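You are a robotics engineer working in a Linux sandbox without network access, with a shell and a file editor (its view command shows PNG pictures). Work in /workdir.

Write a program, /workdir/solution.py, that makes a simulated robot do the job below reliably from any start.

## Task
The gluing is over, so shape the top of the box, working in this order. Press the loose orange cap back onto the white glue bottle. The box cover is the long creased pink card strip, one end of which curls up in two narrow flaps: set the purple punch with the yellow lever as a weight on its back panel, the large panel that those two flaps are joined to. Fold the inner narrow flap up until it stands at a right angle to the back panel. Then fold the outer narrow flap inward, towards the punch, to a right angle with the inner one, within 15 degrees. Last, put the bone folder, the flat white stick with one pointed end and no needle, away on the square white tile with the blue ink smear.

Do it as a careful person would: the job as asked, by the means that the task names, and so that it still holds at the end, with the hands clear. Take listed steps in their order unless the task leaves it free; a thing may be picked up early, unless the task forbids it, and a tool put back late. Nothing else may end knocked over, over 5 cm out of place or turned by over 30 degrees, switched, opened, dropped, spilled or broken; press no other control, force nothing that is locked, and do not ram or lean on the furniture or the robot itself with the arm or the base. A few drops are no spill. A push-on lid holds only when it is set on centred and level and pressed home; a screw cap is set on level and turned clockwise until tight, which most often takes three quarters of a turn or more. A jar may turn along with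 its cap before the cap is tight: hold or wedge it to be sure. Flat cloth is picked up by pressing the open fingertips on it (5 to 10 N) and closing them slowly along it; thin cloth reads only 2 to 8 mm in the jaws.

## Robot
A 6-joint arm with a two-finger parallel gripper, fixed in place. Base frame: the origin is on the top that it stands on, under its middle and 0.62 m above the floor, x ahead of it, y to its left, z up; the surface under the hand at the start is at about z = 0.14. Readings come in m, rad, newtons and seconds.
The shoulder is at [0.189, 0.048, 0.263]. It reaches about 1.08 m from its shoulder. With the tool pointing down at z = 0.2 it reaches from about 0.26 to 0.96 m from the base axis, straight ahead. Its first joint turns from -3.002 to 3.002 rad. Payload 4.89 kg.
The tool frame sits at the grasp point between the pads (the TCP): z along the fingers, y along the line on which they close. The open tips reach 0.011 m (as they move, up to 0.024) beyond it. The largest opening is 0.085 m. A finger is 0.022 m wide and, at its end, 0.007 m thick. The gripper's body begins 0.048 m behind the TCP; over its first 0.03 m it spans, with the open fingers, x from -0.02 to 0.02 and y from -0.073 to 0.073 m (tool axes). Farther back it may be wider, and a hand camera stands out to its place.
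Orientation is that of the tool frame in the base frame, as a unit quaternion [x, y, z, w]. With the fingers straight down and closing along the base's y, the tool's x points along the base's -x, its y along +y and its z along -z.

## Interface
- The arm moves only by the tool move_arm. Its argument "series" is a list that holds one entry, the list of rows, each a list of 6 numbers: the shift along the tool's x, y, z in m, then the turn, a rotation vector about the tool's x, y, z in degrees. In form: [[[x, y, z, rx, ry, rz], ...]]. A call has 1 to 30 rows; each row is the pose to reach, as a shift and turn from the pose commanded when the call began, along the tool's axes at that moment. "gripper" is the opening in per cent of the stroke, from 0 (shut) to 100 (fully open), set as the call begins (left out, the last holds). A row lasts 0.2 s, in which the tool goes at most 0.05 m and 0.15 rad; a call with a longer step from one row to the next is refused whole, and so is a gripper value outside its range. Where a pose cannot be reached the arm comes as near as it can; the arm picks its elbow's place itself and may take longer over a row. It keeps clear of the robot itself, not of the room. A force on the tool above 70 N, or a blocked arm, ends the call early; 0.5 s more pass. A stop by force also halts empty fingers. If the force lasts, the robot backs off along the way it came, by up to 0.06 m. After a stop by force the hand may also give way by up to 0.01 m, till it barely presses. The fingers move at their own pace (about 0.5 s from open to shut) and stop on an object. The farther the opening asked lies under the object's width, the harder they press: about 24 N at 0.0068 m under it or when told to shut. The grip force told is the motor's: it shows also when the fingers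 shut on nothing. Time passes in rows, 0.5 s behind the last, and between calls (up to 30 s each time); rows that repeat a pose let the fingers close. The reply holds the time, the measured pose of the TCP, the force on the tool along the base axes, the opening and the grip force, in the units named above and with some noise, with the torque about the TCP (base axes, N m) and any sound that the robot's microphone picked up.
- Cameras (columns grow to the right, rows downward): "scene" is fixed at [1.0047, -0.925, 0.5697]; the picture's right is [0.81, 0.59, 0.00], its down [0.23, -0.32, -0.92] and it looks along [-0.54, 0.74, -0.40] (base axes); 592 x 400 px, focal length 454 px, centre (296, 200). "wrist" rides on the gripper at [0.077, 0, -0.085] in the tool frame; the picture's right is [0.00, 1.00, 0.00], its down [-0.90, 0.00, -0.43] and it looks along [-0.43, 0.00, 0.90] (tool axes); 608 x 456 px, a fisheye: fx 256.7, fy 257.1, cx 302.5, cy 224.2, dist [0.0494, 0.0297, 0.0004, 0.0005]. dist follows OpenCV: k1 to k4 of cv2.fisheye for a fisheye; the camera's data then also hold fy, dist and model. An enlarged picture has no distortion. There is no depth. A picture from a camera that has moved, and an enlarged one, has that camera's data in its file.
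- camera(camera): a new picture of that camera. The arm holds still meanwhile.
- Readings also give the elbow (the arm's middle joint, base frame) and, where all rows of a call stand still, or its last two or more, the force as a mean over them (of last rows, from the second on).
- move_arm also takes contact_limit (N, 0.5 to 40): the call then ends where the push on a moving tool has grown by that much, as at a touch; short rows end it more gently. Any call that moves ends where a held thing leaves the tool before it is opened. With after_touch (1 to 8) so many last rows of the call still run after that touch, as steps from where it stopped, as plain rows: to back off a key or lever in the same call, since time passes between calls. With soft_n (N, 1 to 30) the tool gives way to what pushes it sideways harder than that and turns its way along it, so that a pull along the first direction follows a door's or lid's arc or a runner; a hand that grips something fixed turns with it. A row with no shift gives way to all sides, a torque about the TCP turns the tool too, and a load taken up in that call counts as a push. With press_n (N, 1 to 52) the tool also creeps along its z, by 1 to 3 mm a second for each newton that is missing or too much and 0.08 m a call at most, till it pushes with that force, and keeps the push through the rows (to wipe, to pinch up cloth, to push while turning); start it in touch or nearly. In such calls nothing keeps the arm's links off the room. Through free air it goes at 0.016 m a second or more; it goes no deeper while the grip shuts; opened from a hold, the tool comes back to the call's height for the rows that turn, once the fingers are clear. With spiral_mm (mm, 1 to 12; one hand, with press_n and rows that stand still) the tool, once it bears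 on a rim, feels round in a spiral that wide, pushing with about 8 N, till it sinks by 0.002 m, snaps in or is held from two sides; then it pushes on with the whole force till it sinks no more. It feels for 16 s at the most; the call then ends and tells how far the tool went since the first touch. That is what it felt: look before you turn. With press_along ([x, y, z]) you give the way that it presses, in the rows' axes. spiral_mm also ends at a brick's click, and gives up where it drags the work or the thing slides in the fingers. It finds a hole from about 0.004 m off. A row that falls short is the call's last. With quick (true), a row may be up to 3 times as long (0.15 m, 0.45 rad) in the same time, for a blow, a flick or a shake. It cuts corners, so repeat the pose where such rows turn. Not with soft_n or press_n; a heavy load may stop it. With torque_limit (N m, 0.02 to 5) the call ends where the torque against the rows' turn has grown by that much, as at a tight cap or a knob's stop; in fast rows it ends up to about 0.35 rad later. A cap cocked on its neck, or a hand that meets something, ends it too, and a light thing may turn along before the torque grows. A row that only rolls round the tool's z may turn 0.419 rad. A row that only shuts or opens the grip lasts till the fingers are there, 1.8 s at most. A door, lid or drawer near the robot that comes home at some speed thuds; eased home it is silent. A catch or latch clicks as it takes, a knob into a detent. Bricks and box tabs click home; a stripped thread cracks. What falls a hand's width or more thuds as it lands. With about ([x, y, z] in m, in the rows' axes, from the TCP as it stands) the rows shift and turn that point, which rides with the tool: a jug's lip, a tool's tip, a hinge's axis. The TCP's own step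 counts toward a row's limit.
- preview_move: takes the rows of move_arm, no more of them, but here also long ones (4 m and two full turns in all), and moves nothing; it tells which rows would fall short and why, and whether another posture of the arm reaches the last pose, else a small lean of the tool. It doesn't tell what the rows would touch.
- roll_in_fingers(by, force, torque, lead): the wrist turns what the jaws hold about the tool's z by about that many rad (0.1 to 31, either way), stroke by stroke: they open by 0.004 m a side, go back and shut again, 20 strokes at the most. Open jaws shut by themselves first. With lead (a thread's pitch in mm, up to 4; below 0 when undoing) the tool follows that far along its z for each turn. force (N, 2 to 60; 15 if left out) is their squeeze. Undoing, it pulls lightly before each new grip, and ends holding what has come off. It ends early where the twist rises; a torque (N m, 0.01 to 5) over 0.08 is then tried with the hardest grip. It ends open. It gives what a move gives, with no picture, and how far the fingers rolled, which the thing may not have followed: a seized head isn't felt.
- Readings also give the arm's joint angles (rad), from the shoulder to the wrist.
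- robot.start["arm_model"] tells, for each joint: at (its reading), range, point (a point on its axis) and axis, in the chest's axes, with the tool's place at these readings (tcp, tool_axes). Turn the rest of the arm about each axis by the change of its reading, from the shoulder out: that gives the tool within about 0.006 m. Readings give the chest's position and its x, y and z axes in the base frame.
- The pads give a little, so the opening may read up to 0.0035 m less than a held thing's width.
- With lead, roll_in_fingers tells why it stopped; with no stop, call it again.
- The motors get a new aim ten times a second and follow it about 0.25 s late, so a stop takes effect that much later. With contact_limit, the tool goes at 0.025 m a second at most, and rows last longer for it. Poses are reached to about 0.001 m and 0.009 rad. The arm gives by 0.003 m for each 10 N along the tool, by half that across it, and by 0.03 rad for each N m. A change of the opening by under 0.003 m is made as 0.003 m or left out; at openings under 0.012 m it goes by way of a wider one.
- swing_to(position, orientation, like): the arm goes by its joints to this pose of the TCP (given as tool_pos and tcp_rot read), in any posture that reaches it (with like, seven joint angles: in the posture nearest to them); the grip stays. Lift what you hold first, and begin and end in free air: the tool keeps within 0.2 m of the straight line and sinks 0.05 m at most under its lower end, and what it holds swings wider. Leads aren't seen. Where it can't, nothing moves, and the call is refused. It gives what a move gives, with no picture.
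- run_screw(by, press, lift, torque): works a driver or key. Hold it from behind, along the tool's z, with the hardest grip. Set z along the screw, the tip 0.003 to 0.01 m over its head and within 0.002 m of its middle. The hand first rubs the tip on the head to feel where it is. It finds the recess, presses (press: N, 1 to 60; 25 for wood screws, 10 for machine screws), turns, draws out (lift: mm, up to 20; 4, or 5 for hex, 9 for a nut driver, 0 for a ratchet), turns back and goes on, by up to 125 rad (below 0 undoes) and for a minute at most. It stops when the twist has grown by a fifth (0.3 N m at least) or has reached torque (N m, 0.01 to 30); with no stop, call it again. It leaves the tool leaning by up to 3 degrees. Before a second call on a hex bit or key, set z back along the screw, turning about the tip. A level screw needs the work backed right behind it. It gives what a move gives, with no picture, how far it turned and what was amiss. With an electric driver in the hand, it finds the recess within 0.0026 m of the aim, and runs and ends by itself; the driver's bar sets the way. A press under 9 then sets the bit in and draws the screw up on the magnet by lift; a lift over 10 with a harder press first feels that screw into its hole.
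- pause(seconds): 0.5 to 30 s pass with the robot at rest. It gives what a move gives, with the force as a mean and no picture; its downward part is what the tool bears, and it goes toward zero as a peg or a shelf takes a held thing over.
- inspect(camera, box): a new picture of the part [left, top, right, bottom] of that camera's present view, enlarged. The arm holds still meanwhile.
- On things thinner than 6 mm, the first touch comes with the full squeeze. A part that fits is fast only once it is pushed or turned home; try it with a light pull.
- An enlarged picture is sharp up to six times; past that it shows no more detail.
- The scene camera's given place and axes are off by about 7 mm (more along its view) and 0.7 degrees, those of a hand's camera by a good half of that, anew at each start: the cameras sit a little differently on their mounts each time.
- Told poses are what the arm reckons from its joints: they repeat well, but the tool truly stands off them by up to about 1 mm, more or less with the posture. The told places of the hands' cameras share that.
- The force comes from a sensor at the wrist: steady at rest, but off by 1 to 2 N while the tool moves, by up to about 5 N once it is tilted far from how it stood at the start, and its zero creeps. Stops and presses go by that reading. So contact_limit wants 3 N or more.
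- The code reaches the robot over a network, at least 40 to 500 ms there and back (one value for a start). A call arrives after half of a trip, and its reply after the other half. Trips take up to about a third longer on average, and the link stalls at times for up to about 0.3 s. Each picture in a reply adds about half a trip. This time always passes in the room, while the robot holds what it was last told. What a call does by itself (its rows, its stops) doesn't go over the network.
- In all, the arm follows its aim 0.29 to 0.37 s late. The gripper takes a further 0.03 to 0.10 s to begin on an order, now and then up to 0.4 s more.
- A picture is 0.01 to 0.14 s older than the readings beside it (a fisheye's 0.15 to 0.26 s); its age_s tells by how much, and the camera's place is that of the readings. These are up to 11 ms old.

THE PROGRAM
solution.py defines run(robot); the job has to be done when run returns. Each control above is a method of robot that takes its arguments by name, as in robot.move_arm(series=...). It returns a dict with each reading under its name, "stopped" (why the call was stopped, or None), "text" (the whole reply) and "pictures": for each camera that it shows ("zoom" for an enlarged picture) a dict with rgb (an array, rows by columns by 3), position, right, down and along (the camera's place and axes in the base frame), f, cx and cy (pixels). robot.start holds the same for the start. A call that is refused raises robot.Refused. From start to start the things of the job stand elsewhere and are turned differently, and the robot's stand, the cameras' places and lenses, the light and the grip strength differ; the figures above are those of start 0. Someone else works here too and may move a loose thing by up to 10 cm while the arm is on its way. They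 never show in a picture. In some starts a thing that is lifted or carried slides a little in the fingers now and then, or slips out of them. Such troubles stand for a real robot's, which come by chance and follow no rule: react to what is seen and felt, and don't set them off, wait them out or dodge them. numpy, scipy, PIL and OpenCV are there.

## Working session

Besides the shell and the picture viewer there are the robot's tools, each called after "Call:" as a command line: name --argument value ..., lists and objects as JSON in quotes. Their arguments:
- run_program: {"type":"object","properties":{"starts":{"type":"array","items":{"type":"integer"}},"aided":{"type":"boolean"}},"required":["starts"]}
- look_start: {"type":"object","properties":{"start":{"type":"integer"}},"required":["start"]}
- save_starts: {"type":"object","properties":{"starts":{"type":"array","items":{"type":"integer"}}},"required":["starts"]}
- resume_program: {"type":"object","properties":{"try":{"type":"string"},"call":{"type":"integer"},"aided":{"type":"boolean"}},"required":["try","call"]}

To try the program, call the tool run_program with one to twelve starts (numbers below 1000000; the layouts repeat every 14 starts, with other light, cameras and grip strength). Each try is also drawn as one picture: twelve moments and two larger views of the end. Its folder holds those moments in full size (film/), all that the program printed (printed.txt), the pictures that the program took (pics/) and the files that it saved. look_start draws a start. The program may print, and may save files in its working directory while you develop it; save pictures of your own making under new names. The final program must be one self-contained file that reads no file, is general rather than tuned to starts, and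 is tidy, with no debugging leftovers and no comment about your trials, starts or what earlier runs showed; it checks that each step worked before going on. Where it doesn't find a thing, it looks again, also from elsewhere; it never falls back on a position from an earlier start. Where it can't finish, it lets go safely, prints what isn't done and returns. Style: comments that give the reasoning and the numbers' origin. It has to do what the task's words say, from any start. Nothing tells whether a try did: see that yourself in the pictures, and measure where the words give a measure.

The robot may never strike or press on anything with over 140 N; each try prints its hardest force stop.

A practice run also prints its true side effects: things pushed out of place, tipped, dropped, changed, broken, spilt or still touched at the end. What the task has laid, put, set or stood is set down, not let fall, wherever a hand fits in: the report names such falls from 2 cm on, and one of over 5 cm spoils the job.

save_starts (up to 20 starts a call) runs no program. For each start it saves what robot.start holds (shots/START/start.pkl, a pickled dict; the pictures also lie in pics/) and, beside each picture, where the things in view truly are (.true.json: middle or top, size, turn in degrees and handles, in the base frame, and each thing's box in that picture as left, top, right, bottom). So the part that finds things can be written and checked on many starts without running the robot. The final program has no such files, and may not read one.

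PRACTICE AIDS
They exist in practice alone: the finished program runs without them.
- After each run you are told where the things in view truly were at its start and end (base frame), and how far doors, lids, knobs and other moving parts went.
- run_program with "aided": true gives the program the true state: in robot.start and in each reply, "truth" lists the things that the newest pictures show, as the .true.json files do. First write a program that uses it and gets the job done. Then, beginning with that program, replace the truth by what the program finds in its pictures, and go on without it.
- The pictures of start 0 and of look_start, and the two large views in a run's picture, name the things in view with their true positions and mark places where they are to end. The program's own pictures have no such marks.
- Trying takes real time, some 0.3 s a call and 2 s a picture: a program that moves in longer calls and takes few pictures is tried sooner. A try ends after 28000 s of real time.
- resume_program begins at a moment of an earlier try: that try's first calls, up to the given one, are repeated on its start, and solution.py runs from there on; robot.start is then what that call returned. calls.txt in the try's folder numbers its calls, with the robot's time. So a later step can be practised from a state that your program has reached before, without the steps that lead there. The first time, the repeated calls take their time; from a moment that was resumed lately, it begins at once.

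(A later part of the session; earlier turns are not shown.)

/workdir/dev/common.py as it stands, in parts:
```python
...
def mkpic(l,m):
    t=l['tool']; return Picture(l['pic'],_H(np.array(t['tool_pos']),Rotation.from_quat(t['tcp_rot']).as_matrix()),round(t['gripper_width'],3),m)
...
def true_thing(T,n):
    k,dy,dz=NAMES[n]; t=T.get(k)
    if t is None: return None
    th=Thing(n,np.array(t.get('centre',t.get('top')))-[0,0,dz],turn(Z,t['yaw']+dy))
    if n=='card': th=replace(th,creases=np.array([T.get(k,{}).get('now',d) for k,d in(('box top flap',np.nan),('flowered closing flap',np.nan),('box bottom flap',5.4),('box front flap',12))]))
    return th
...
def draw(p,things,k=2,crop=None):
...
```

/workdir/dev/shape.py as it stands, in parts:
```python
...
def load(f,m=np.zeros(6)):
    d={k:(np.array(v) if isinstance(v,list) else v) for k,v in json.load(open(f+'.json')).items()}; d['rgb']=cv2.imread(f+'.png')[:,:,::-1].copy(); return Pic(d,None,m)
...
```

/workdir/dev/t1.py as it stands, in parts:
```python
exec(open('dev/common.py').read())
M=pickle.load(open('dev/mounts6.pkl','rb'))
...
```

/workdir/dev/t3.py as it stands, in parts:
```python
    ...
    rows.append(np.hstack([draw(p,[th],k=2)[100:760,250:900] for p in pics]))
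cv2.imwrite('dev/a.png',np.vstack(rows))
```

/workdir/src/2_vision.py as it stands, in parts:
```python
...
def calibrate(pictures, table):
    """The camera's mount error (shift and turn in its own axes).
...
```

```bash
        raise Setback('not found: ' + ', '.join(missing))

    def glance(self, *targets):
        """Take a picture and bring the things in view up to date.  The targets must be seen.
        Tells how far any thing has moved."""
        picture = self.photograph()
        pictures = [picture.past(self.held.thing) if self.held else picture]
        moved = 0.0
        for name, last in list(self.things.items()):
            sighting = self.sight(name, pictures)
            doubtful = sighting.in_view > 0.3 and sighting.score < 0.6
            if name in targets or doubtful:     # someone may have moved it, by up to 0.1 m
                elsewhere = self.sight(name, pictures, within=0.13)
                if elsewhere.score > max(FOUND, sighting.score + 0.1) and elsewhere.in_view > 0.4:
                    sighting = elsewhere
            if sighting.score > FOUND and sighting.in_view > (0.25 if name in targets else 0.6):
                moved = max(moved, apart(sighting.thing, last))
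                if name in targets or apart(sighting.thing, last) > 0.005:
                    self.things[name] = replace(sighting.thing, creases=last.creases)
            elif name in targets:
                raise Setback(f'the {name} is not to be seen where it was')
        return moved

    # --- moving

    def aloft(self, pose):
        return pose.raised(max(0.0, self.table + ALOFT - pose.place[2]))

    def travel(self, goal, opening):
        """With an empty hand: up, across above everything, and down to the goal."""
        if self.aloft(self.arm.pose).place[2] > self.arm.pose.place[2] + 0.005:
            self.arm.move(self.aloft(self.arm.pose))
        self.arm.move(self.aloft(goal), goal, gripper=100 * opening / FULL_OPENING)

    def room_to_take(self, name, grip, thing=None):
        pose = grip.on(thing or self.things[name])
        if not pose.reachable:
            return -np.inf
        return room(column(pose), whole_hand(grip.opening), cloud(self.others(name)))

    def approach(self, name, grip):
        """Come to 30 mm above the grip, looking from high up and again from there."""
        self.travel(self.aloft(grip.on(self.things[name])), grip.opening)
        for _ in range(2):
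            if self.glance(name) > 0.01:
                raise Moved
            self.arm.move(grip.on(self.things[name]).raised(0.04))
        return grip.on(self.things[name])

    def close_on(self, name, width):
        """Shut the fingers, and note how the thing sits in them: they centre and square it."""
        self.arm.set_opening(width - 0.012)
        if not width - 0.005 < self.arm.opening < width + 0.004:
            raise Setback(f'the fingers closed to {self.arm.opening} m on the {name}')
        thing = self.things.pop(name).seen_from(self.arm.hand)
        across = thing.axes[:, 1] * np.sign(thing.axes[1, 1])
        if name != 'cap':
            thing = replace(thing, axes=Rotation.align_vectors([Y], [across])[0].as_matrix() @ thing.axes)
        self.held = Load(name, thing.shifted(-thing.place[1] * Y), self.arm.pose, self.arm.opening)

    def check_load(self):
        if self.arm.opening < self.held.width - 0.004:
            raise Setback(f'the {self.held.name} slipped out')

    def look_at_load(self):
        """Measure how the thing has slid or swung between the pads."""
        self.check_load()
        hand = self.arm.hand
        ways = freedom([0.002 * hand.axes[:, 0], 0.004 * hand.axes[:, 2]], [4 * hand.axes[:, 1]])
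        sighting = fit(self.held.thing.riding(hand), [self.photograph()], ways)
        if sighting.score > FOUND:
            self.held.thing = sighting.thing.seen_from(hand)

    def carry(self, goal):
        """Bring the load to the goal, a pose above the place where it is to go.  It is kept low,
        so that a slip does no harm, and goes round what stands in the way."""
        start, points = self.arm.pose, cloud(self.others())
        parts = whole_hand(self.arm.opening) + self.held.thing.parts

        def at_height(pose, height):
            underside = min(pose.world(part.corners)[:, 2].min() for part in self.held.thing.parts)
            return pose.raised(self.table + height - underside)

        options = []
        middle, straight = (start.place + goal.place) / 2, apart(start, goal)
        for height in (0.03, 0.045, 0.07, 0.16):
            ends = at_height(start, height), at_height(goal, height)
            for shift in itertools.product(np.arange(-0.24, 0.25, 0.06), repeat=2):
                for turned in (ends[1], ends[0]):
                    via = replace(turned, place=np.r_[middle[:2] + shift, turned.place[2]])
                    detour = apart(start, via) + apart(via, goal) - straight
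                    cost = 0.1 * height + 0.02 * detour + 0.001 * (turned is ends[0])
                    options.append((cost, [ends[0], via, ends[1], goal]))
        route = choose(options, lambda route: -np.inf if route[1].slack < 0 else
                       room(between(route[:3], 0.015, 10) + between(route[2:], 0.015)[:-1], parts, points))
        if route is None:
            raise Setback(f'there is no free way for the {self.held.name}')
        self.arm.move(*route, step=0.025)
        self.check_load()

    def release(self):
        """Open the fingers by 6 mm a side, and rise."""
        name, thing = self.held.name, self.held.thing.riding(self.arm.hand)
        self.arm.set_opening(self.arm.opening + 0.016)
        self.things[name], self.held = thing, None
        self.arm.move(self.arm.pose.raised(0.03), step=0.015)

    def set_down(self, pose):
        """Lower the load until it stands, and let go."""
        touched = self.arm.feel(pose.raised(0.006), pose.shifted(-0.008 * Z), force=4)
        self.check_load()
        if not touched or self.arm.pose.place[2] > pose.place[2] + 0.015:
            raise Setback(f'the {self.held.name} did not come to stand where it should')
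        self.release()

    def let_go(self):
        """After a setback: put down what is still held where it came from, and rise."""
        if self.held and self.arm.opening > self.held.width - 0.004:
            self.arm.move(self.arm.pose.raised(0.01))
            self.carry(self.held.origin.raised(0.025))
            self.arm.feel(self.held.origin.raised(0.006), self.held.origin.shifted(-0.01 * Z), force=4)
            self.release()
        self.held = None
        self.arm.set_opening(self.arm.opening + 0.012)
        self.arm.move(self.aloft(self.arm.pose))


class Moved(Exception):
    """Something stands elsewhere than when the plan was made."""


@dataclass
class Load:
    name: str
    thing: Thing        # in the tool frame
    origin: Pose        # the hand's pose when it was taken
    width: float

    def pose_for(self, goal, pitch):
        """The hand's pose that puts the load at the goal."""
        yaw = heading(goal.axes @ self.thing.axes[1]) - 90
        return Pose(goal.place, yaw, pitch).putting(self.thing.place, goal.place)


E
cat > src/5_job.py <<'E'
# ------------------------------------------------------------------------------------------------
# The job
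# ------------------------------------------------------------------------------------------------
def pose_for(held, goal):
    """The hand's pose that stands a thing, given in the tool frame, level at the goal."""
    up = held.axes[:, 2]
    pitch = float(np.degrees(np.arctan2(up[0], -up[2])))
    return Pose(goal.place, heading(goal.axes @ held.axes[1]) - 90, pitch).putting(held.place, goal.place)


class Job(Bench):
    def __init__(self, robot):
        super().__init__(robot)
        self.flaps = None       # the two flaps' angles, while they are known from close by

    def room_to_put(self, name, held, goal, opening):
        """Room for hand and load on the way down to the goal, and for the fingers to open."""
        pose = pose_for(held, goal)
        if not pose.reachable:
            return -np.inf
        return room(column(pose), whole_hand(opening), cloud(self.others(name)))

    # --- the cap

    def cap_is_on(self):
        return self.things['bottle'].shape == 'capped bottle'

    def press_cap(self):
        cap, bottle = self.things['cap'], self.things['bottle']
        seat = Thing('cap', bottle.place + CAP_SEAT * Z)

        def room_for(grip):
            on_bottle = grip.on(replace(seat, axes=cap.axes))
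            return self.room_to_take('cap', grip) if on_bottle.raised(0.04).slack > 0.002 else -np.inf

        # The pads take the upper 17 mm, which leaves the rim in view.
        grips = [(2e-5 * abs(yaw) + 4e-4 * abs(pitch),
                  Grip(np.array([0, 0, 0.0125]) - turn(Z, yaw - cap.yaw) @ X * FINGER_HALF * bool(pitch),
                       yaw - cap.yaw, pitch, 0.04))
                 for yaw in range(-180, 180, 15) for pitch in (0, -15, -25)]
        grip = choose(grips, room_for)
        if grip is None:
            raise Setback('there is no room to take the cap')
        pose = self.approach('cap', grip)
        if self.arm.feel(pose, pose, force=5):
            raise Setback('the fingers met something on the way to the cap')
        self.close_on('cap', CAP_WIDTH)
        self.arm.move(self.arm.pose.raised(0.02), step=0.01)

        def seated():
            axes = turn(Z, self.held.thing.riding(self.arm.hand).yaw)
            return pose_for(self.held.thing, Thing('cap', self.things['bottle'].place + CAP_SEAT * Z, axes))

        clear = BOTTLE_HEIGHT - CAP_SEAT + 0.012
        self.look_at_load()
        self.glance()
        self.carry(seated().raised(clear))
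        self.look_at_load()
        for _ in range(3):
            moved = self.glance('bottle')
            self.arm.move(seated().raised(clear))
            if moved < 0.004:
                break
        pose = seated()
        touched = self.arm.feel(pose.raised(0.008), pose.shifted(-0.008 * Z), force=4)
        self.check_load()
        if not touched or self.arm.pose.place[2] > pose.place[2] + 0.01:
            raise Setback('the cap did not go over the nozzle')
        snapped = self.arm.heard('snap', 'click')
        for force in (12, 22, 32, 40):
            if snapped or self.arm.pose.place[2] < pose.place[2] - 0.007:
                break
            self.arm.follow(between([self.arm.pose, self.arm.pose.shifted(-0.00033 * force * Z - 0.003 * Z)], 0.001),
                            contact_limit=force)
            snapped = self.arm.heard('snap', 'click')
        self.release()
        if not snapped:
            raise Setback('the cap did not snap')
        del self.things['cap']
        self.things['bottle'] = replace(self.things['bottle'], shape='capped bottle')
        self.glance('bottle')

    # --- the punch

    def punch_is_on(self):
        spot = self.things['card'].local(self.things['punch'].place)
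        return -0.004 < spot[0] < 0.02 and abs(spot[1]) < 0.02

    def punch_goals(self):
        """Places on the back panel.  The punch stays 20 mm from the hinge, to leave the flaps
        free, and its lever never points at them."""
        card = self.things['card']
        return [(0.15 * abs(y) + 0.15 * abs(x - 0.006) + 3e-5 * abs(yaw) + 0.001 * (yaw % 90 != 0),
                 Thing('punch', card.world([x, y, CARD_THICKNESS]), turn(Z, card.yaw + yaw)))
                for x in (0.002, 0.006, 0.012) for y in (-0.008, 0, 0.008) for yaw in range(-90, 91, 30)]

    def room_on_panel(self, held, goal):
        pose = pose_for(held, goal)
        if not pose.reachable:
            return -np.inf
        flaps = np.vstack([part.surface for part in self.things['card'].parts[3:]])
        return room(column(pose), whole_hand(FULL_OPENING) + held.parts,
                    np.vstack([cloud(self.others('punch', 'card')), flaps[flaps[:, 2] > self.table + 0.008]]))

    def set_punch(self):
        punch = self.things['punch']

        def room_for(grip):
            gap = self.room_to_take('punch', grip)
            if gap < SCANT:
                return gap
            held = punch.seen_from(grip.on(punch))
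            goal = choose(self.punch_goals(), lambda goal: self.room_on_panel(held, goal))
            return min(gap, self.room_on_panel(held, goal)) if goal else -np.inf

        # Across its sides, clear of the lever.  A leaning hand passes a bottle close by.
        grips = []
        for yaw, pitch, x in itertools.product((0, 180), (0, -15, 15, -30, 30), (0, -0.007, 0.007)):
            edge = x + np.sign(pitch) * np.cos(np.radians(yaw)) * FINGER_HALF
            grips.append((2e-4 * abs(pitch) + 0.3 * abs(x) + 1e-5 * abs(Pose(punch.place, punch.yaw + yaw).twist),
                          Grip(np.array([edge, 0, 0.012 - 2e-4 * abs(pitch)]), yaw, pitch, FULL_OPENING)))
        grip = choose(grips, room_for)
        if grip is None:
            raise Setback('there is no room to take the punch')
        pose = self.approach('punch', grip)
        if self.arm.feel(pose, pose, force=5):
            raise Setback('the fingers met something on the way to the punch')
        self.close_on('punch', PUNCH_WIDTH)
        self.arm.move(self.arm.pose.raised(0.02), step=0.01)
        self.look_at_load()
        self.glance()
        for _ in range(3):
            goal = choose(self.punch_goals(), lambda goal: self.room_on_panel(self.held.thing, goal))
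            if goal is None:
                raise Setback('there is no room to set the punch down')
            self.carry(pose_for(self.held.thing, goal).raised(0.035))
            on_card = goal.seen_from(self.things['card'])
            self.look_at_load()
            if self.glance('card') < 0.008:
                break
        pose = pose_for(self.held.thing, on_card.riding(self.things['card']))
        self.arm.move(pose.raised(0.03))
        self.set_down(pose)
        self.glance('punch')
        self.flaps = None

    # --- the flaps

    def measure_flaps(self):
        """Look at the flaps from two sides, aslant, and fit the card to both pictures."""
        card, points = self.things['card'], cloud(self.others())
        target, pictures = card.world(HINGE + 0.025 * Z), []
        for side in (1, -1):
            views = []
            for yaw, pitch, distance in itertools.product(range(20, 121, 10), (-30, -15, 0), (0.18, 0.24)):
                # The flaps are 12 degrees off the camera's axis, which is clear of the fingers.
                ray = turn(Y, 12 - CAMERA_SLANT) @ Z
                view = Pose(target, card.yaw + side * yaw, pitch).putting(CAMERA + distance * ray, target)
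                views.append((1e-4 * abs(yaw - 60) + 2e-4 * (pitch + 30) + 0.05 * distance, view))
            view = choose(views, lambda view: room(column(view), whole_hand(0), points) - 0.01
                          if view.reachable else -np.inf)
            if view:
                self.travel(view, 0)
                pictures.append(self.photograph())
        if not pictures:
            raise Setback('there is no room to look at the flaps')
        ways = freedom([0.005 * X, 0.005 * Y], [3 * Z], (15, 15, 1, 1))
        seeds = [replace(card, creases=card.creases + (0, more, 0, 0)) for more in (0, -20, 20)]
        best = max((fit(seed, pictures, ways, self.others('card')) for seed in seeds),
                   key=lambda sighting: sighting.score)
        if best.score < FOUND:
            raise Setback('the flaps are not to be seen where they were')
        self.things['card'], self.flaps = best.thing, best.thing.creases[:2]

    def inner_is_up(self):
        if self.flaps is None:
            self.measure_flaps()
        return abs(self.flaps[0] - 90) < 6

    def outer_is_folded(self):
        return abs(self.flaps[1] - 90) < 8

    def stroke(self, spots, pitch, edge):
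        """Draw the shut fingertips' front edge (1) or middle (0) through these spots, given from
        the middle of the hinge in the card's axes.  The way in and out is straight down and up."""
        points = cloud(self.others('card', 'folder', 'punch'))

        def poses(option):
            card, (facing, aside) = self.things['card'], option
            hand = Pose(card.place, card.yaw + 90 * (1 - facing), facing * pitch)
            tip = np.array([-facing * edge * FINGER_HALF, 0, tip_reach(0)])
            return [hand.putting(tip, card.world(HINGE + spot + aside * Y)) for spot in spots]

        option = choose([(0.002 * (1 - facing) + 0.3 * abs(aside), (facing, aside))
                         for facing in (1, -1) for aside in (0, -0.01, 0.01, -0.02, 0.02)],
                        lambda option: room(poses(option), whole_hand(0), points)
                        if all(pose.reachable for pose in poses(option)) else -np.inf)
        if option is None:
            raise Setback('there is no room to fold the flap')
        way = poses(option)
        self.travel(self.aloft(way[0]), 0)
        if self.glance('card') > 0.005:
            self.flaps = None
            raise Moved
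        way = poses(option)
        self.flaps = None
        self.arm.move(way[0].raised(0.025))
        if self.arm.follow(between([self.arm.pose, *way], 0.003), contact_limit=10):
            raise Setback('the fingers met something hard at the flaps')
        self.arm.move(self.arm.pose.raised(0.04), step=0.02)

    def fold_inner(self):
        angle = self.flaps[0]
        if angle > 90:
            raise Setback('the inner flap is folded too far')
        aim = 90 + self.spring[0]

        def arc(radius, first, last):
            return [radius * flap_direction(a) for a in np.linspace(first, last, int((last - first) / 4) + 2)]

        spots = []
        if angle < 50:
            first = max(angle + 2, 24)
            spots = arc(INNER_FLAP, first, 54)
            spots = [spots[0] - 0.012 * X] + spots + [spots[-1] - 0.012 * X]
            angle = 54
        sweep = arc(0.030, max(angle - 19, 35), aim)
        spots += ([] if spots else [sweep[0] - 0.006 * X]) + sweep + [sweep[-1] - 0.015 * X]
        self.stroke(spots, -12, edge=1)
        card = self.things['card']
        self.things['card'] = replace(card, creases=np.r_[90, card.creases[1:]])
        self.measure_flaps()
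        self.spring[0] = float(np.clip(aim - self.flaps[0], 0, 20))

    def fold_outer(self):
        inner, angle = self.flaps
        if angle > 90:
            raise Setback('the outer flap is folded too far')
        aim = 88 + self.spring[1]
        crease = INNER_FLAP * flap_direction(inner)
        spots = [crease + OUTER_FLAP * flap_direction(inner + a) for a in np.linspace(angle - 8, aim, 12)]
        self.stroke(spots, 0, edge=0)
        card = self.things['card']
        self.things['card'] = replace(card, creases=np.r_[inner, 90, card.creases[2:]])
        self.measure_flaps()
        self.spring[1] = float(np.clip(aim - self.flaps[1], 0, 15))

    spring = [0.0, 0.0]

    # --- the folder

    def folder_is_away(self):
        spot = self.things['tile'].local(self.things['folder'].place)
        return np.abs(spot[:2]).max() < 0.03

    def folder_grip(self, folder):
        """Across its width, near its middle; the hand may lean along it to gain reach."""
        grips = [(2e-4 * abs(pitch) + 0.2 * abs(x + 0.005) + 0.3 * abs(y) + 0.1 * (0.036 - opening)
                  + 1e-5 * abs(Pose(folder.place, folder.yaw + yaw).twist),
                  Grip(np.array([x, y, 0.0015]), yaw, pitch, opening))
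                 for yaw in (0, 180) for pitch in (0, -12, 12, -24, 24, -33, 33)
                 for x in (-0.005, 0.01, -0.02, 0.022, -0.032)
                 for y, opening in ((0, 0.036), (0, 0.03), (0.003, 0.034), (-0.003, 0.034))]
        return choose(grips, lambda grip: self.room_to_take('folder', grip, folder))

    def touch_table(self, pose):
        """Bring the tips down to the pose's place until they touch, then lift them 1.5 mm."""
        if not self.arm.feel(pose.raised(0.002), pose.shifted(-0.007 * Z), force=4):
            raise Setback('the fingers found no table')
        if self.arm.pose.place[2] > pose.place[2] + 0.004:
            raise Setback('the fingers met something beside the folder')
        self.arm.move(replace(pose, place=np.r_[pose.place[:2], self.arm.pose.place[2] + 0.0015]))

    def rake_folder(self):
        """Out of reach of any grip: put both tips behind it, leaning out, and draw it nearer."""
        folder = self.things['folder']
        side = np.sign(folder.axes[:, 1] @ (folder.place - SHOULDER))
        points = cloud(self.others('folder'))

        def room_for(option):
            grip, shift = option
            there = folder.shifted(shift)
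            if self.folder_grip(there) is None or self.folder_grip(there.shifted(-0.008 * unit(shift))) is None:
                return -np.inf
            way = between([grip.on(folder), grip.on(there)], 0.015)
            return min(self.room_to_take('folder', grip),
                       room(way, whole_hand(grip.opening) + folder.seen_from(grip.on(folder)).parts, points))

        options = [(0.05 * length + 1e-4 * abs(pitch) + 0.1 * abs(x + 0.007),
                    (Grip(np.array([x, side * (FOLDER_WIDTH / 2 + 0.011), 0.0015]), side * 90, pitch, 0.04),
                     -side * length * folder.axes[:, 1]))
                   for length in np.arange(0.03, 0.14, 0.015) for pitch in (-22, -30, -37)
                   for x in (-0.007, -0.019, 0.005)]
        option = choose(options, room_for)
        if option is None:
            raise Setback('the folder is out of reach')
        grip, shift = option
        self.touch_table(self.approach('folder', grip))
        end = self.arm.pose.shifted(shift + 0.008 * unit(shift))
        self.arm.follow(between([self.arm.pose, end], 0.005), contact_limit=10)
        self.arm.move(self.arm.pose.shifted(-0.008 * unit(shift)), step=0.005)
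        self.things['folder'] = folder.shifted(shift)
        self.arm.move(self.arm.pose.raised(0.06))
        self.glance('folder')

    def draw_out(self):
        """Lift the folder; where the card overhangs it, slide it out first."""
        start, points = self.arm.pose.raised(0.002), cloud(self.others())
        parts = whole_hand(self.arm.opening) + self.held.thing.parts
        options = [(0.1 * length, [start, start.shifted(length * turn(Z, way) @ X)])
                   for length in (0, 0.02, 0.04, 0.06, 0.08) for way in range(0, 360 if length else 1, 30)]

        def room_for(way):
            if way[1].slack < 0 or room(between(way, 0.005), parts, points) < 0.001:
                return -np.inf
            return room(between([way[1].raised(0.006), way[1].raised(0.045)], 0.005), parts, points)

        way = choose(options, room_for) or [start]
        self.arm.move(*way, way[-1].raised(0.025), step=0.008)

    def clutter(self):
        """Points near the tile that may be solid: no picture shows bare table through them."""
        plan, tile, points = Plan(0.006), self.things['tile'], []
        for height in (0.015, 0.035, 0.06):
            spots = plan.points(self.table + height)
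            off = np.abs(tile.local(spots)[..., :2]).max(axis=-1)
            solid = plan.share(self.overview, 'bare', self.table + height) < 0.05
            points.append(spots[solid & (off > TILE_SIDE / 2) & (off < 0.2)])
        return np.vstack(points)

    def tile_goal(self):
        """The middle of the tile.  The folder is longer than the tile, so it is turned the way in
        which its ends and the hand come near the least of what stands around."""
        tile, held, clutter = self.things['tile'], self.held.thing, self.clutter()
        parts, options = whole_hand(self.arm.opening + 0.016) + held.parts, []
        for yaw in range(0, 360, 15):
            goal = Thing('folder', tile.place + TILE_HEIGHT * Z, turn(Z, tile.yaw + yaw))
            pose = pose_for(held, goal)
            near = sum(np.sum(part.heights(pose.local(clutter)).max(axis=1) < 0.02) for part in parts)
            options.append((1e-4 * near + 2e-5 * abs(yaw % 90 - 45)
                            + 1e-5 * abs(pose.bearing + pose.twist - self.arm.pose.bearing - self.arm.pose.twist), goal))
        goal = choose(options, lambda goal: room(column(pose_for(held, goal)), parts, cloud(self.others('tile')))
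                      if pose_for(held, goal).reachable else -np.inf)
        if goal is None:
            raise Setback('there is no room at the tile')
        return goal

    def put_folder_away(self):
        grip = self.folder_grip(self.things['folder'])
        if grip is None:
            self.rake_folder()
            raise Moved
        self.touch_table(self.approach('folder', grip))
        self.close_on('folder', FOLDER_WIDTH)
        self.draw_out()
        self.look_at_load()
        self.glance()
        for _ in range(3):
            goal = self.tile_goal()
            self.carry(pose_for(self.held.thing, goal).raised(0.035))
            if self.glance('tile') < 0.008:
                break
        self.set_down(pose_for(self.held.thing, goal))
        self.arm.move(self.aloft(self.arm.pose))
        self.glance('tile')


def run(robot):
    job = Job(robot)
    steps = [('press the cap onto the glue bottle', job.cap_is_on, job.press_cap),
             ('set the punch on the back panel', job.punch_is_on, job.set_punch),
             ('fold the inner flap up', job.inner_is_up, job.fold_inner),
             ('fold the outer flap inward', job.outer_is_folded, job.fold_outer),
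             ('put the bone folder on the tile', job.folder_is_away, job.put_folder_away)]
    attempts, due, lost = [0] * len(steps), 0, True
    while attempts[due] < 4:
        try:
            if lost:
                job.let_go()
                job.survey()
                lost = False
            for due, (_, is_done, do) in enumerate(steps):
                if not is_done():
                    break
            else:
                print('All steps are done.')
                return
            attempts[due] += 1
            do()
        except Moved:
            print('Moved')
        except (Setback, robot.Refused) as trouble:
            print(f'{steps[due][0]}: {trouble}')
            attempts[due] += lost
            lost = True
    job.let_go()
    print('Not done: ' + '; '.join(text for text, _, _ in steps[due:]))
E
cat > dev/tail.py <<'E'


# ---- development only
import pickle, time, traceback
_N={'cap':('glue bottle cap',0,0.015),'bottle':('glue bottle',0,0.066),'punch':('corner punch',90,0.0152),'card':('box cover back panel',-90,0.001),'folder':('bone folder',0,0.0035),'tile':('ink mixing tile',0,0.0037)}
_LOG=[]; _T={}; _seen={}
def _note(r,call):
    for t in r.get('truth',[]):
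        _T[t['name']]=t
    if r.get('stopped') and 'changed by as much' not in r['stopped']: print('   STOP',call,r['stopped'][:150])
    for l in r.get('text','').splitlines():
        if l.startswith('heard'): print('   ',call,l,r.get('time_s'))
class _Spy:
    def __init__(s,r): s.r=r; s.start=r.start; s.Refused=r.Refused; s.n=0; s.last=r.start
    def __getattr__(s,k):
        def f(**kw):
            r=getattr(s.r,k)(**kw); s.n+=1; _note(r,s.n)
            if 'tool_pos' in r: s.last=r
            if k=='camera': _LOG.append(dict(n=s.n,pic=r['pictures'].get('wrist'),truth=dict(_T),tool={q:s.last[q] for q in('tool_pos','tcp_rot','gripper_width')}))
            return r
        return f
def _err(n,th):
    k,dy,dz=_N[n]; t=_T.get(k)
    if t is None: return '%s@%s y%.0f'%(n,np.round(th.place,3).tolist(),th.yaw)+(str(np.round(th.creases[:2],1)) if n=='card' else '')
    c=np.array(t.get('centre',t.get('top'))); d=(th.world([0,0,dz])-c)*1e3
    sym={'cap':1e-9,'bottle':1e-9,'tile':90}.get(n,360)
    o='%s(%.1f %.1f %.1f y%.0f'%(n,*d,(th.yaw-t['yaw']-dy+sym/2)%sym-sym/2)
    if t.get('tilt') or th.tilt>1: o+=' tilt %.0f/%s'%(th.tilt,t.get('tilt'))
    if n=='card': o+=' %.1f/%s %.1f/%s'%(th.creases[0],_T.get('box top flap',{}).get('now'),th.creases[1],_T.get('flowered closing flap',{}).get('now'))
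    return o+')'
def _wrap(cls,name,show):
    f=getattr(cls,name)
    def g(self,*a,**k):
        t0=time.process_time(); res=None
        try:
            res=f(self,*a,**k); return res
        finally:
            try: print('%3d %s'%(self.robot.n,name),show(self,a,res),'[%.0fs]'%(time.process_time()-t0) if time.process_time()-t0>3 else '')
            except Exception as e: print(name,'?',repr(e))
    setattr(cls,name,g)
_P=lambda p:'%s y%.0f p%.0f'%(np.round(p.place,4).tolist(),p.yaw,p.pitch)
_wrap(Bench,'survey',lambda s,a,r:' '.join(_err(n,t) for n,t in s.things.items())+' table %.4f'%s.table)
_wrap(Bench,'glance',lambda s,a,r:'%s moved %s '%(a,r and round(r,4))+' '.join(_err(n,s.things[n]) for n in a))
_wrap(Bench,'look_at_load',lambda s,a,r:_err(s.held.name,s.held.thing.riding(s.arm.hand))+str(np.round(s.held.thing.place*1e3,1)))
_wrap(Bench,'close_on',lambda s,a,r:'%s %s w%.4f '%(a[0],_P(s.arm.pose),s.arm.readings['gripper_width']))
_wrap(Bench,'carry',lambda s,a,r:_P(s.arm.pose))
_wrap(Job,'measure_flaps',lambda s,a,r:_err('card',s.things['card']))
_wrap(Job,'stroke',lambda s,a,r:_P(s.arm.pose))
_wrap(Arm,'feel',lambda s,a,r:'%s above far by %.1f'%(r,(s.pose.place[2]-a[1].place[2])*1e3))
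_run=run
def run(robot):
    try: _run(_Spy(robot))
    except Exception: traceback.print_exc(); print(traceback.format_exc())
    pickle.dump(_LOG,open('log.pkl','wb'))
E
cat > dev/build.sh <<'E'
cd /workdir; cat src/*.py > solution.py; [ "$1" = final ] || cat dev/tail.py >> solution.py; python3 -c "import ast;ast.parse(open('solution.py').read())"; python3 -m pyflakes solution.py 2>/dev/null; wc -l solution.py
E
sh dev/build.sh
```

```text
1410 solution.py
```

Call:
run_program --starts '[0]' --aided true

```text
start 0: the program ran to its end; ended at 318 s after 121 calls; force stops 0; side effects: none; picture: runs/008_start0/film.png
truly, at the start (base frame, m): glue bottle middle [0.727, -0.264, 0.206], turned 100.0 degrees; corner punch middle [0.685, -0.376, 0.155], turned -34.0 degrees; box cover back panel top [0.65, -0.47, 0.141], turned 90.0 degrees; box top flap middle [0.588, -0.47, 0.147], turned to 21.9 degrees (shut 90.0, open 0.0); flowered closing flap middle [0.569, -0.47, 0.166], turned to 57.0 degrees (shut 90.0, open 0.0); bone folder middle [0.707, -0.532, 0.143], turned -177.0 degrees; ink mixing tile middle [0.547, -0.067, 0.144], turned -98.0 degrees; cork piercing mat middle [0.41, -0.335, 0.143], turned 2.0 degrees; gift card blank middle [0.343, -0.2, 0.14], turned 2.0 degrees; gift card blank middle [0.411, -0.196, 0.14], turned -3.0 degrees; gift card blank middle [0.479, -0.2, 0.14], turned 1.0 degrees
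truly, at the end (base frame, m): glue bottle middle [0.729, -0.265, 0.206], turned 100.0 degrees; corner punch middle [0.653, -0.463, 0.156], turned -91.0 degrees; box cover back panel top [0.653, -0.47, 0.141], turned 90.0 degrees; box top flap middle [0.606, -0.47, 0.158], turned to 88.7 degrees (shut 90.0, open 0.0); flowered closing flap middle [0.618, -0.47, 0.177], turned to 85.5 degrees (shut 90.0, open 0.0); bone folder middle [0.548, -0.069, 0.15], turned 52.0 degrees; ink mixing tile middle [0.547, -0.067, 0.144], turned -98.0 degrees; ink blending tool middle [0.49, 0.055, 0.172], turned 0.0 degrees; plywood coaster blank middle [0.565, 0.055, 0.142], turned -4.0 degrees; gift card blank middle [0.547, -0.196, 0.14], turned 4.0 degrees; wet wipe pack middle [0.722, -0.102, 0.15]; gift card blank middle [0.479, -0.2, 0.14], turned 1.0 degrees; rubber stamp middle [0.415, 0.055, 0.167], turned -6.0 degrees; greeting card front middle [0.369, -0.065, 0.161], turned to 32.0 degrees (shut 0.0, open 180.0); folded greeting card middle [0.375, -0.065, 0.14], turned 3.0 degrees; word sticker middle [0.749, 0.024, 0.177], turned -19.0 degrees
truly, parts that move: box top flap turns from 90 (shut) to 0 (open) degrees: 21.9 at the start, 21.8 to 88.7 on the way, 88.7 at the end; flowered closing flap turns from 90 (shut) to 0 (open) degrees: 57 at the start, 57 to 85.5 on the way, 85.5 at the end; spray button slides from 0 (shut) to 6 (open) mm: -0 at the start, -0 to -0 on the way, -0 at the end; corner punch lever turns from 0 (shut) to 30 (open) degrees: -0 at the start, -0 to -0 on the way, -0 at the end; box front flap turns from 90 (shut) to 0 (open) degrees: 12 at the start, 11.8 to 12 on the way, 11.8 at the end; box bottom flap turns from 90 (shut) to 0 (open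) degrees: 5.4 at the start, 4.5 to 5.4 on the way, 4.5 at the end; greeting card front turns from 0 (shut) to 180 (open) degrees: 32 at the start, 32 to 32 on the way, 32 at the end
1.3 0.0 y0) 
 18 glance ('cap',) moved 0.0014 cap(-0.3 -0.3 0.0 y0) 
 20 feel False above far by -0.3 
 21 close_on cap [0.7994, -0.3492, 0.1747] y-0 p0 w0.0168  
 23 look_at_load cap(-0.1 1.7 0.2 y0)[-0.6  0.  34.7] 
 24 glance () moved 0.0017  
 25 carry [0.7263, -0.2636, 0.3184] y-0 p0 [11s]
 26 look_at_load cap(-0.4 1.3 -1.3 y-0)[-0.6  0.  34.7] 
 27 glance ('bottle',) moved 0.001 bottle(0.5 0.3 0.0 y0) 
 29 feel True above far by 6.9 
    31 heard: snap 90.0
 34 glance ('bottle',) moved 0.0016 bottle(-0.4 0.2 0.0 y0) 
 37 glance ('punch',) moved 0.0024 punch(-0.3 -0.3 0.2 y1) 
 39 glance ('punch',) moved 0.0014 punch(-0.8 -0.1 0.2 y-0) 
 41 feel False above far by 0.3 
 42 close_on punch [0.6842, -0.3762, 0.1645] y56 p-0 w0.0653  
 44 look_at_load punch(-1.0 -0.3 0.5 y0)[-0.   0.  24.5] 
 45 glance () moved 0.0014  
 46 carry [0.6562, -0.4622, 0.1999] y0 p-0 
 47 look_at_load punch(2.7 1.8 1.5 y-1 tilt 6/0)[-1.9  0.  23.5] 
 48 glance ('card',) moved 0.0114 card(-11.8 0.3 0.0 y-0 26.1/21.9 73.8/57.0) 
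 49 carry [0.639, -0.4615, 0.199] y-0 p-6 
 50 look_at_load punch(2.6 1.5 1.8 y-0 tilt 3/6)[-2.4 -0.  22.8] 
 51 glance ('card',) moved 0.0079 card(-3.9 0.2 0.0 y-0 26.1/21.9 73.8/57.0) 
 53 feel True above far by 14.1 
 56 glance ('punch',) moved None punch(1.1 1.2 6.2 y0) 
set the punch on the back panel: the punch is not to be seen where it was
 70 survey bottle(-0.5 -0.1 0.0 y0) card(0.4 -0.1 0.0 y0 23.3/21.8 54.7/57.0) tile(-1.2 -0.9 -0.3 y0) folder(0.7 -0.3 0.5 y-0) punch(0.7 -0.7 -0.8 y1) table 0.1400 [7s]
 76 measure_flaps card(0.1 0.1 0.0 y0 20.1/21.8 60.6/57.0) 
 79 glance ('card',) moved 0.0016 card(1.0 -1.3 0.0 y-1 20.1/21.8 60.6/57.0) 
 83 stroke [0.5752, -0.4704, 0.2317] y-1 p-12 
 89 measure_flaps card(0.6 0.3 0.0 y0 85.5/87.8 61.5/57.0) 
 92 glance ('card',) moved 0.0012 card(0.9 -0.7 0.0 y1 85.5/87.8 61.5/57.0) 
 95 stroke [0.6296, -0.4711, 0.2419] y1 p0 
101 measure_flaps card(0.7 0.1 0.0 y0 86.8/88.7 91.1/85.5) 
104 glance ('folder',) moved 0.0022 folder(0.2 -0.0 0.5 y0) 
106 glance ('folder',) moved 0.0019 folder(1.7 0.4 0.5 y-0) 
108 feel True above far by 5.8 
110 close_on folder [0.6932, -0.5356, 0.1661] y3 p12 w0.0197  
112 look_at_load folder(1.4 0.8 3.4 y0 tilt 2/0)[-20.1  -0.   19.7] 
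113 glance () moved 0.0  
115 carry [0.556, -0.0549, 0.2046] y-128 p10 [6s]
116 glance ('tile',) moved 0.0003 tile(-0.9 -0.8 -0.3 y0) 
117 feel True above far by 11.7 
121 glance ('tile',) moved 0.0024 tile(-0.9 -0.8 -0.3 y0) 
All steps are done.
```

View /workdir/runs/008_start0/film.png

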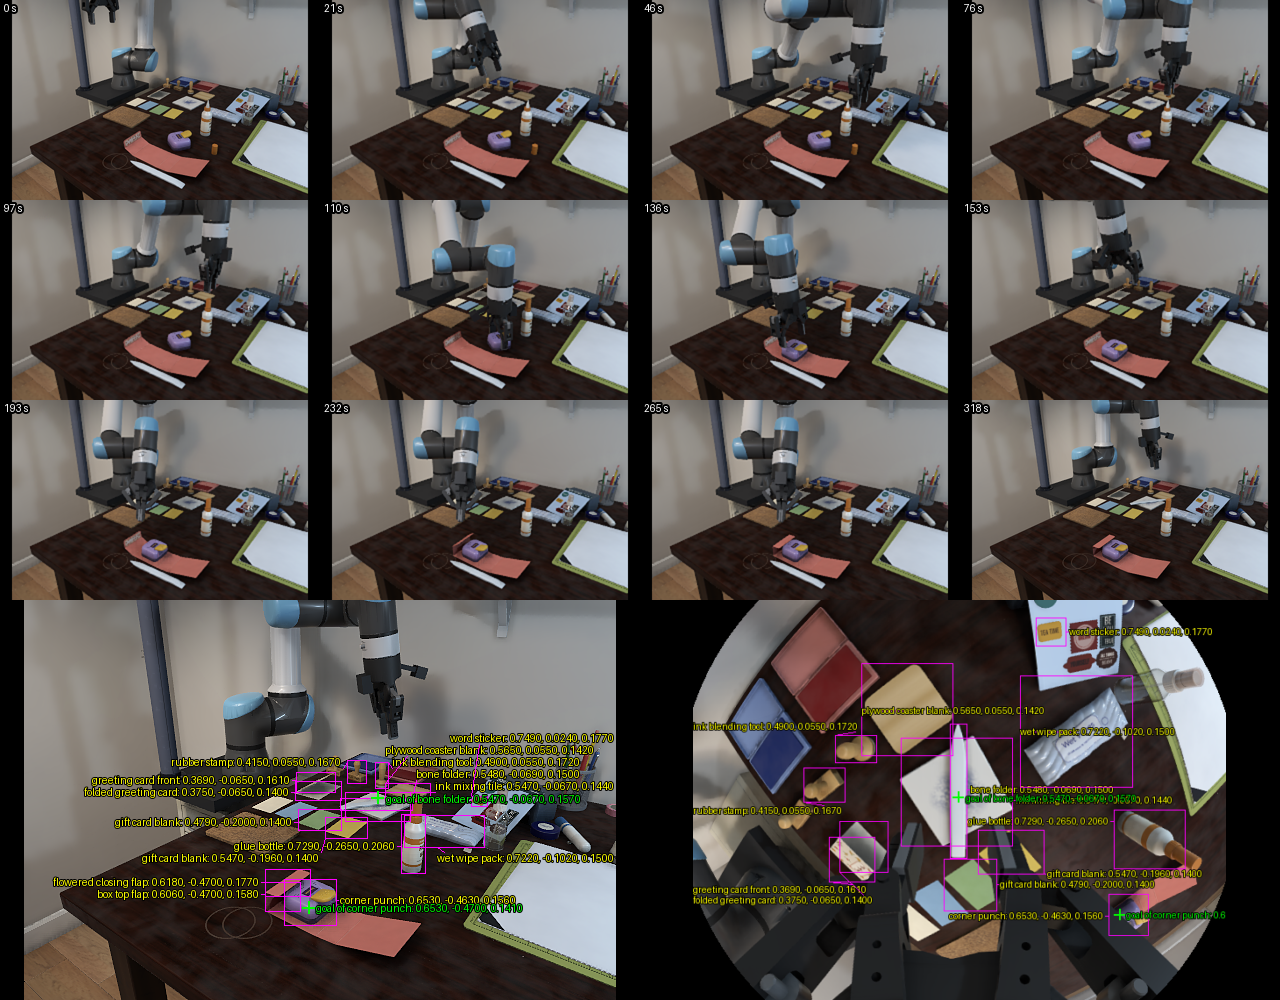

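```bash
cd /workdir; wc -l src/*; head -3 runs/008_start0/printed.txt; cat > dev/v.py <<'E'
exec(open('dev/common.py').read())
# usage: v.py run name k crop calls...
log=pickle.load(open(f'runs/{sys.argv[1]}/log.pkl','rb'))
m=calibrate([mkpic(l,np.zeros(6)) for l in log[:6]],0.14)
ims=[]
for n in map(int,sys.argv[5:]):
    l=min(log,key=lambda l:abs(l['n']-n)); p=mkpic(l,m); T=l['truth']
    ths=[true_thing(T,k) for k in sys.argv[2].split(',')] if sys.argv[2]!='-' else []
    ths=[t for t in ths if t is not None]
    im=draw(p,ths,k=int(sys.argv[3]),crop=int(sys.argv[4]) if ths else 0); cv2.putText(im,str(l['n']),(5,20),0,0.7,(0,255,255),2); ims.append(im)
c=3 if len(ims)!=4 else 2
while len(ims)%c: ims.append(ims[0]*0)
cv2.imwrite('dev/a.png',np.vstack([np.hstack(ims[i:i+c]) for i in range(0,len(ims),c)]))
E
python3 dev/v.py 008_start0 card,punch 2 0 73 76 86 89 98 101; python3 -c "
import cv2,numpy as np; im=cv2.imread('dev/a.png'); h,w=912,1216
cv2.imwrite('dev/a.png',np.vstack([np.hstack([im[r*h+120:r*h+560,c*w+350:c*w+870] for c in range(3)]) for r in range(2)]))"
```

```text
   61 src/0_head.py
  197 src/1_shapes.py
  295 src/2_vision.py
  190 src/3_arm.py
  216 src/4_bench.py
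  397 src/5_job.py
 1356 total
 14 survey bottle(-0.5 -0.1 0.0 y0) punch(0.3 -0.5 0.2 y2) card(-0.4 0.1 0.0 y0 26.1/21.9 73.8/57.0) tile(-1.2 -1.0 -0.3 y0) folder(1.3 -0.4 0.5 y0) cap(-0.4 -1.0 0.0 y0) table 0.1400 [9s]
 16 glance ('cap',) moved 0.001 cap(0.2 -1.3 0.0 y0) 
 18 glance ('cap',) moved 0.0014 cap(-0.3 -0.3 0.0 y0) 
```

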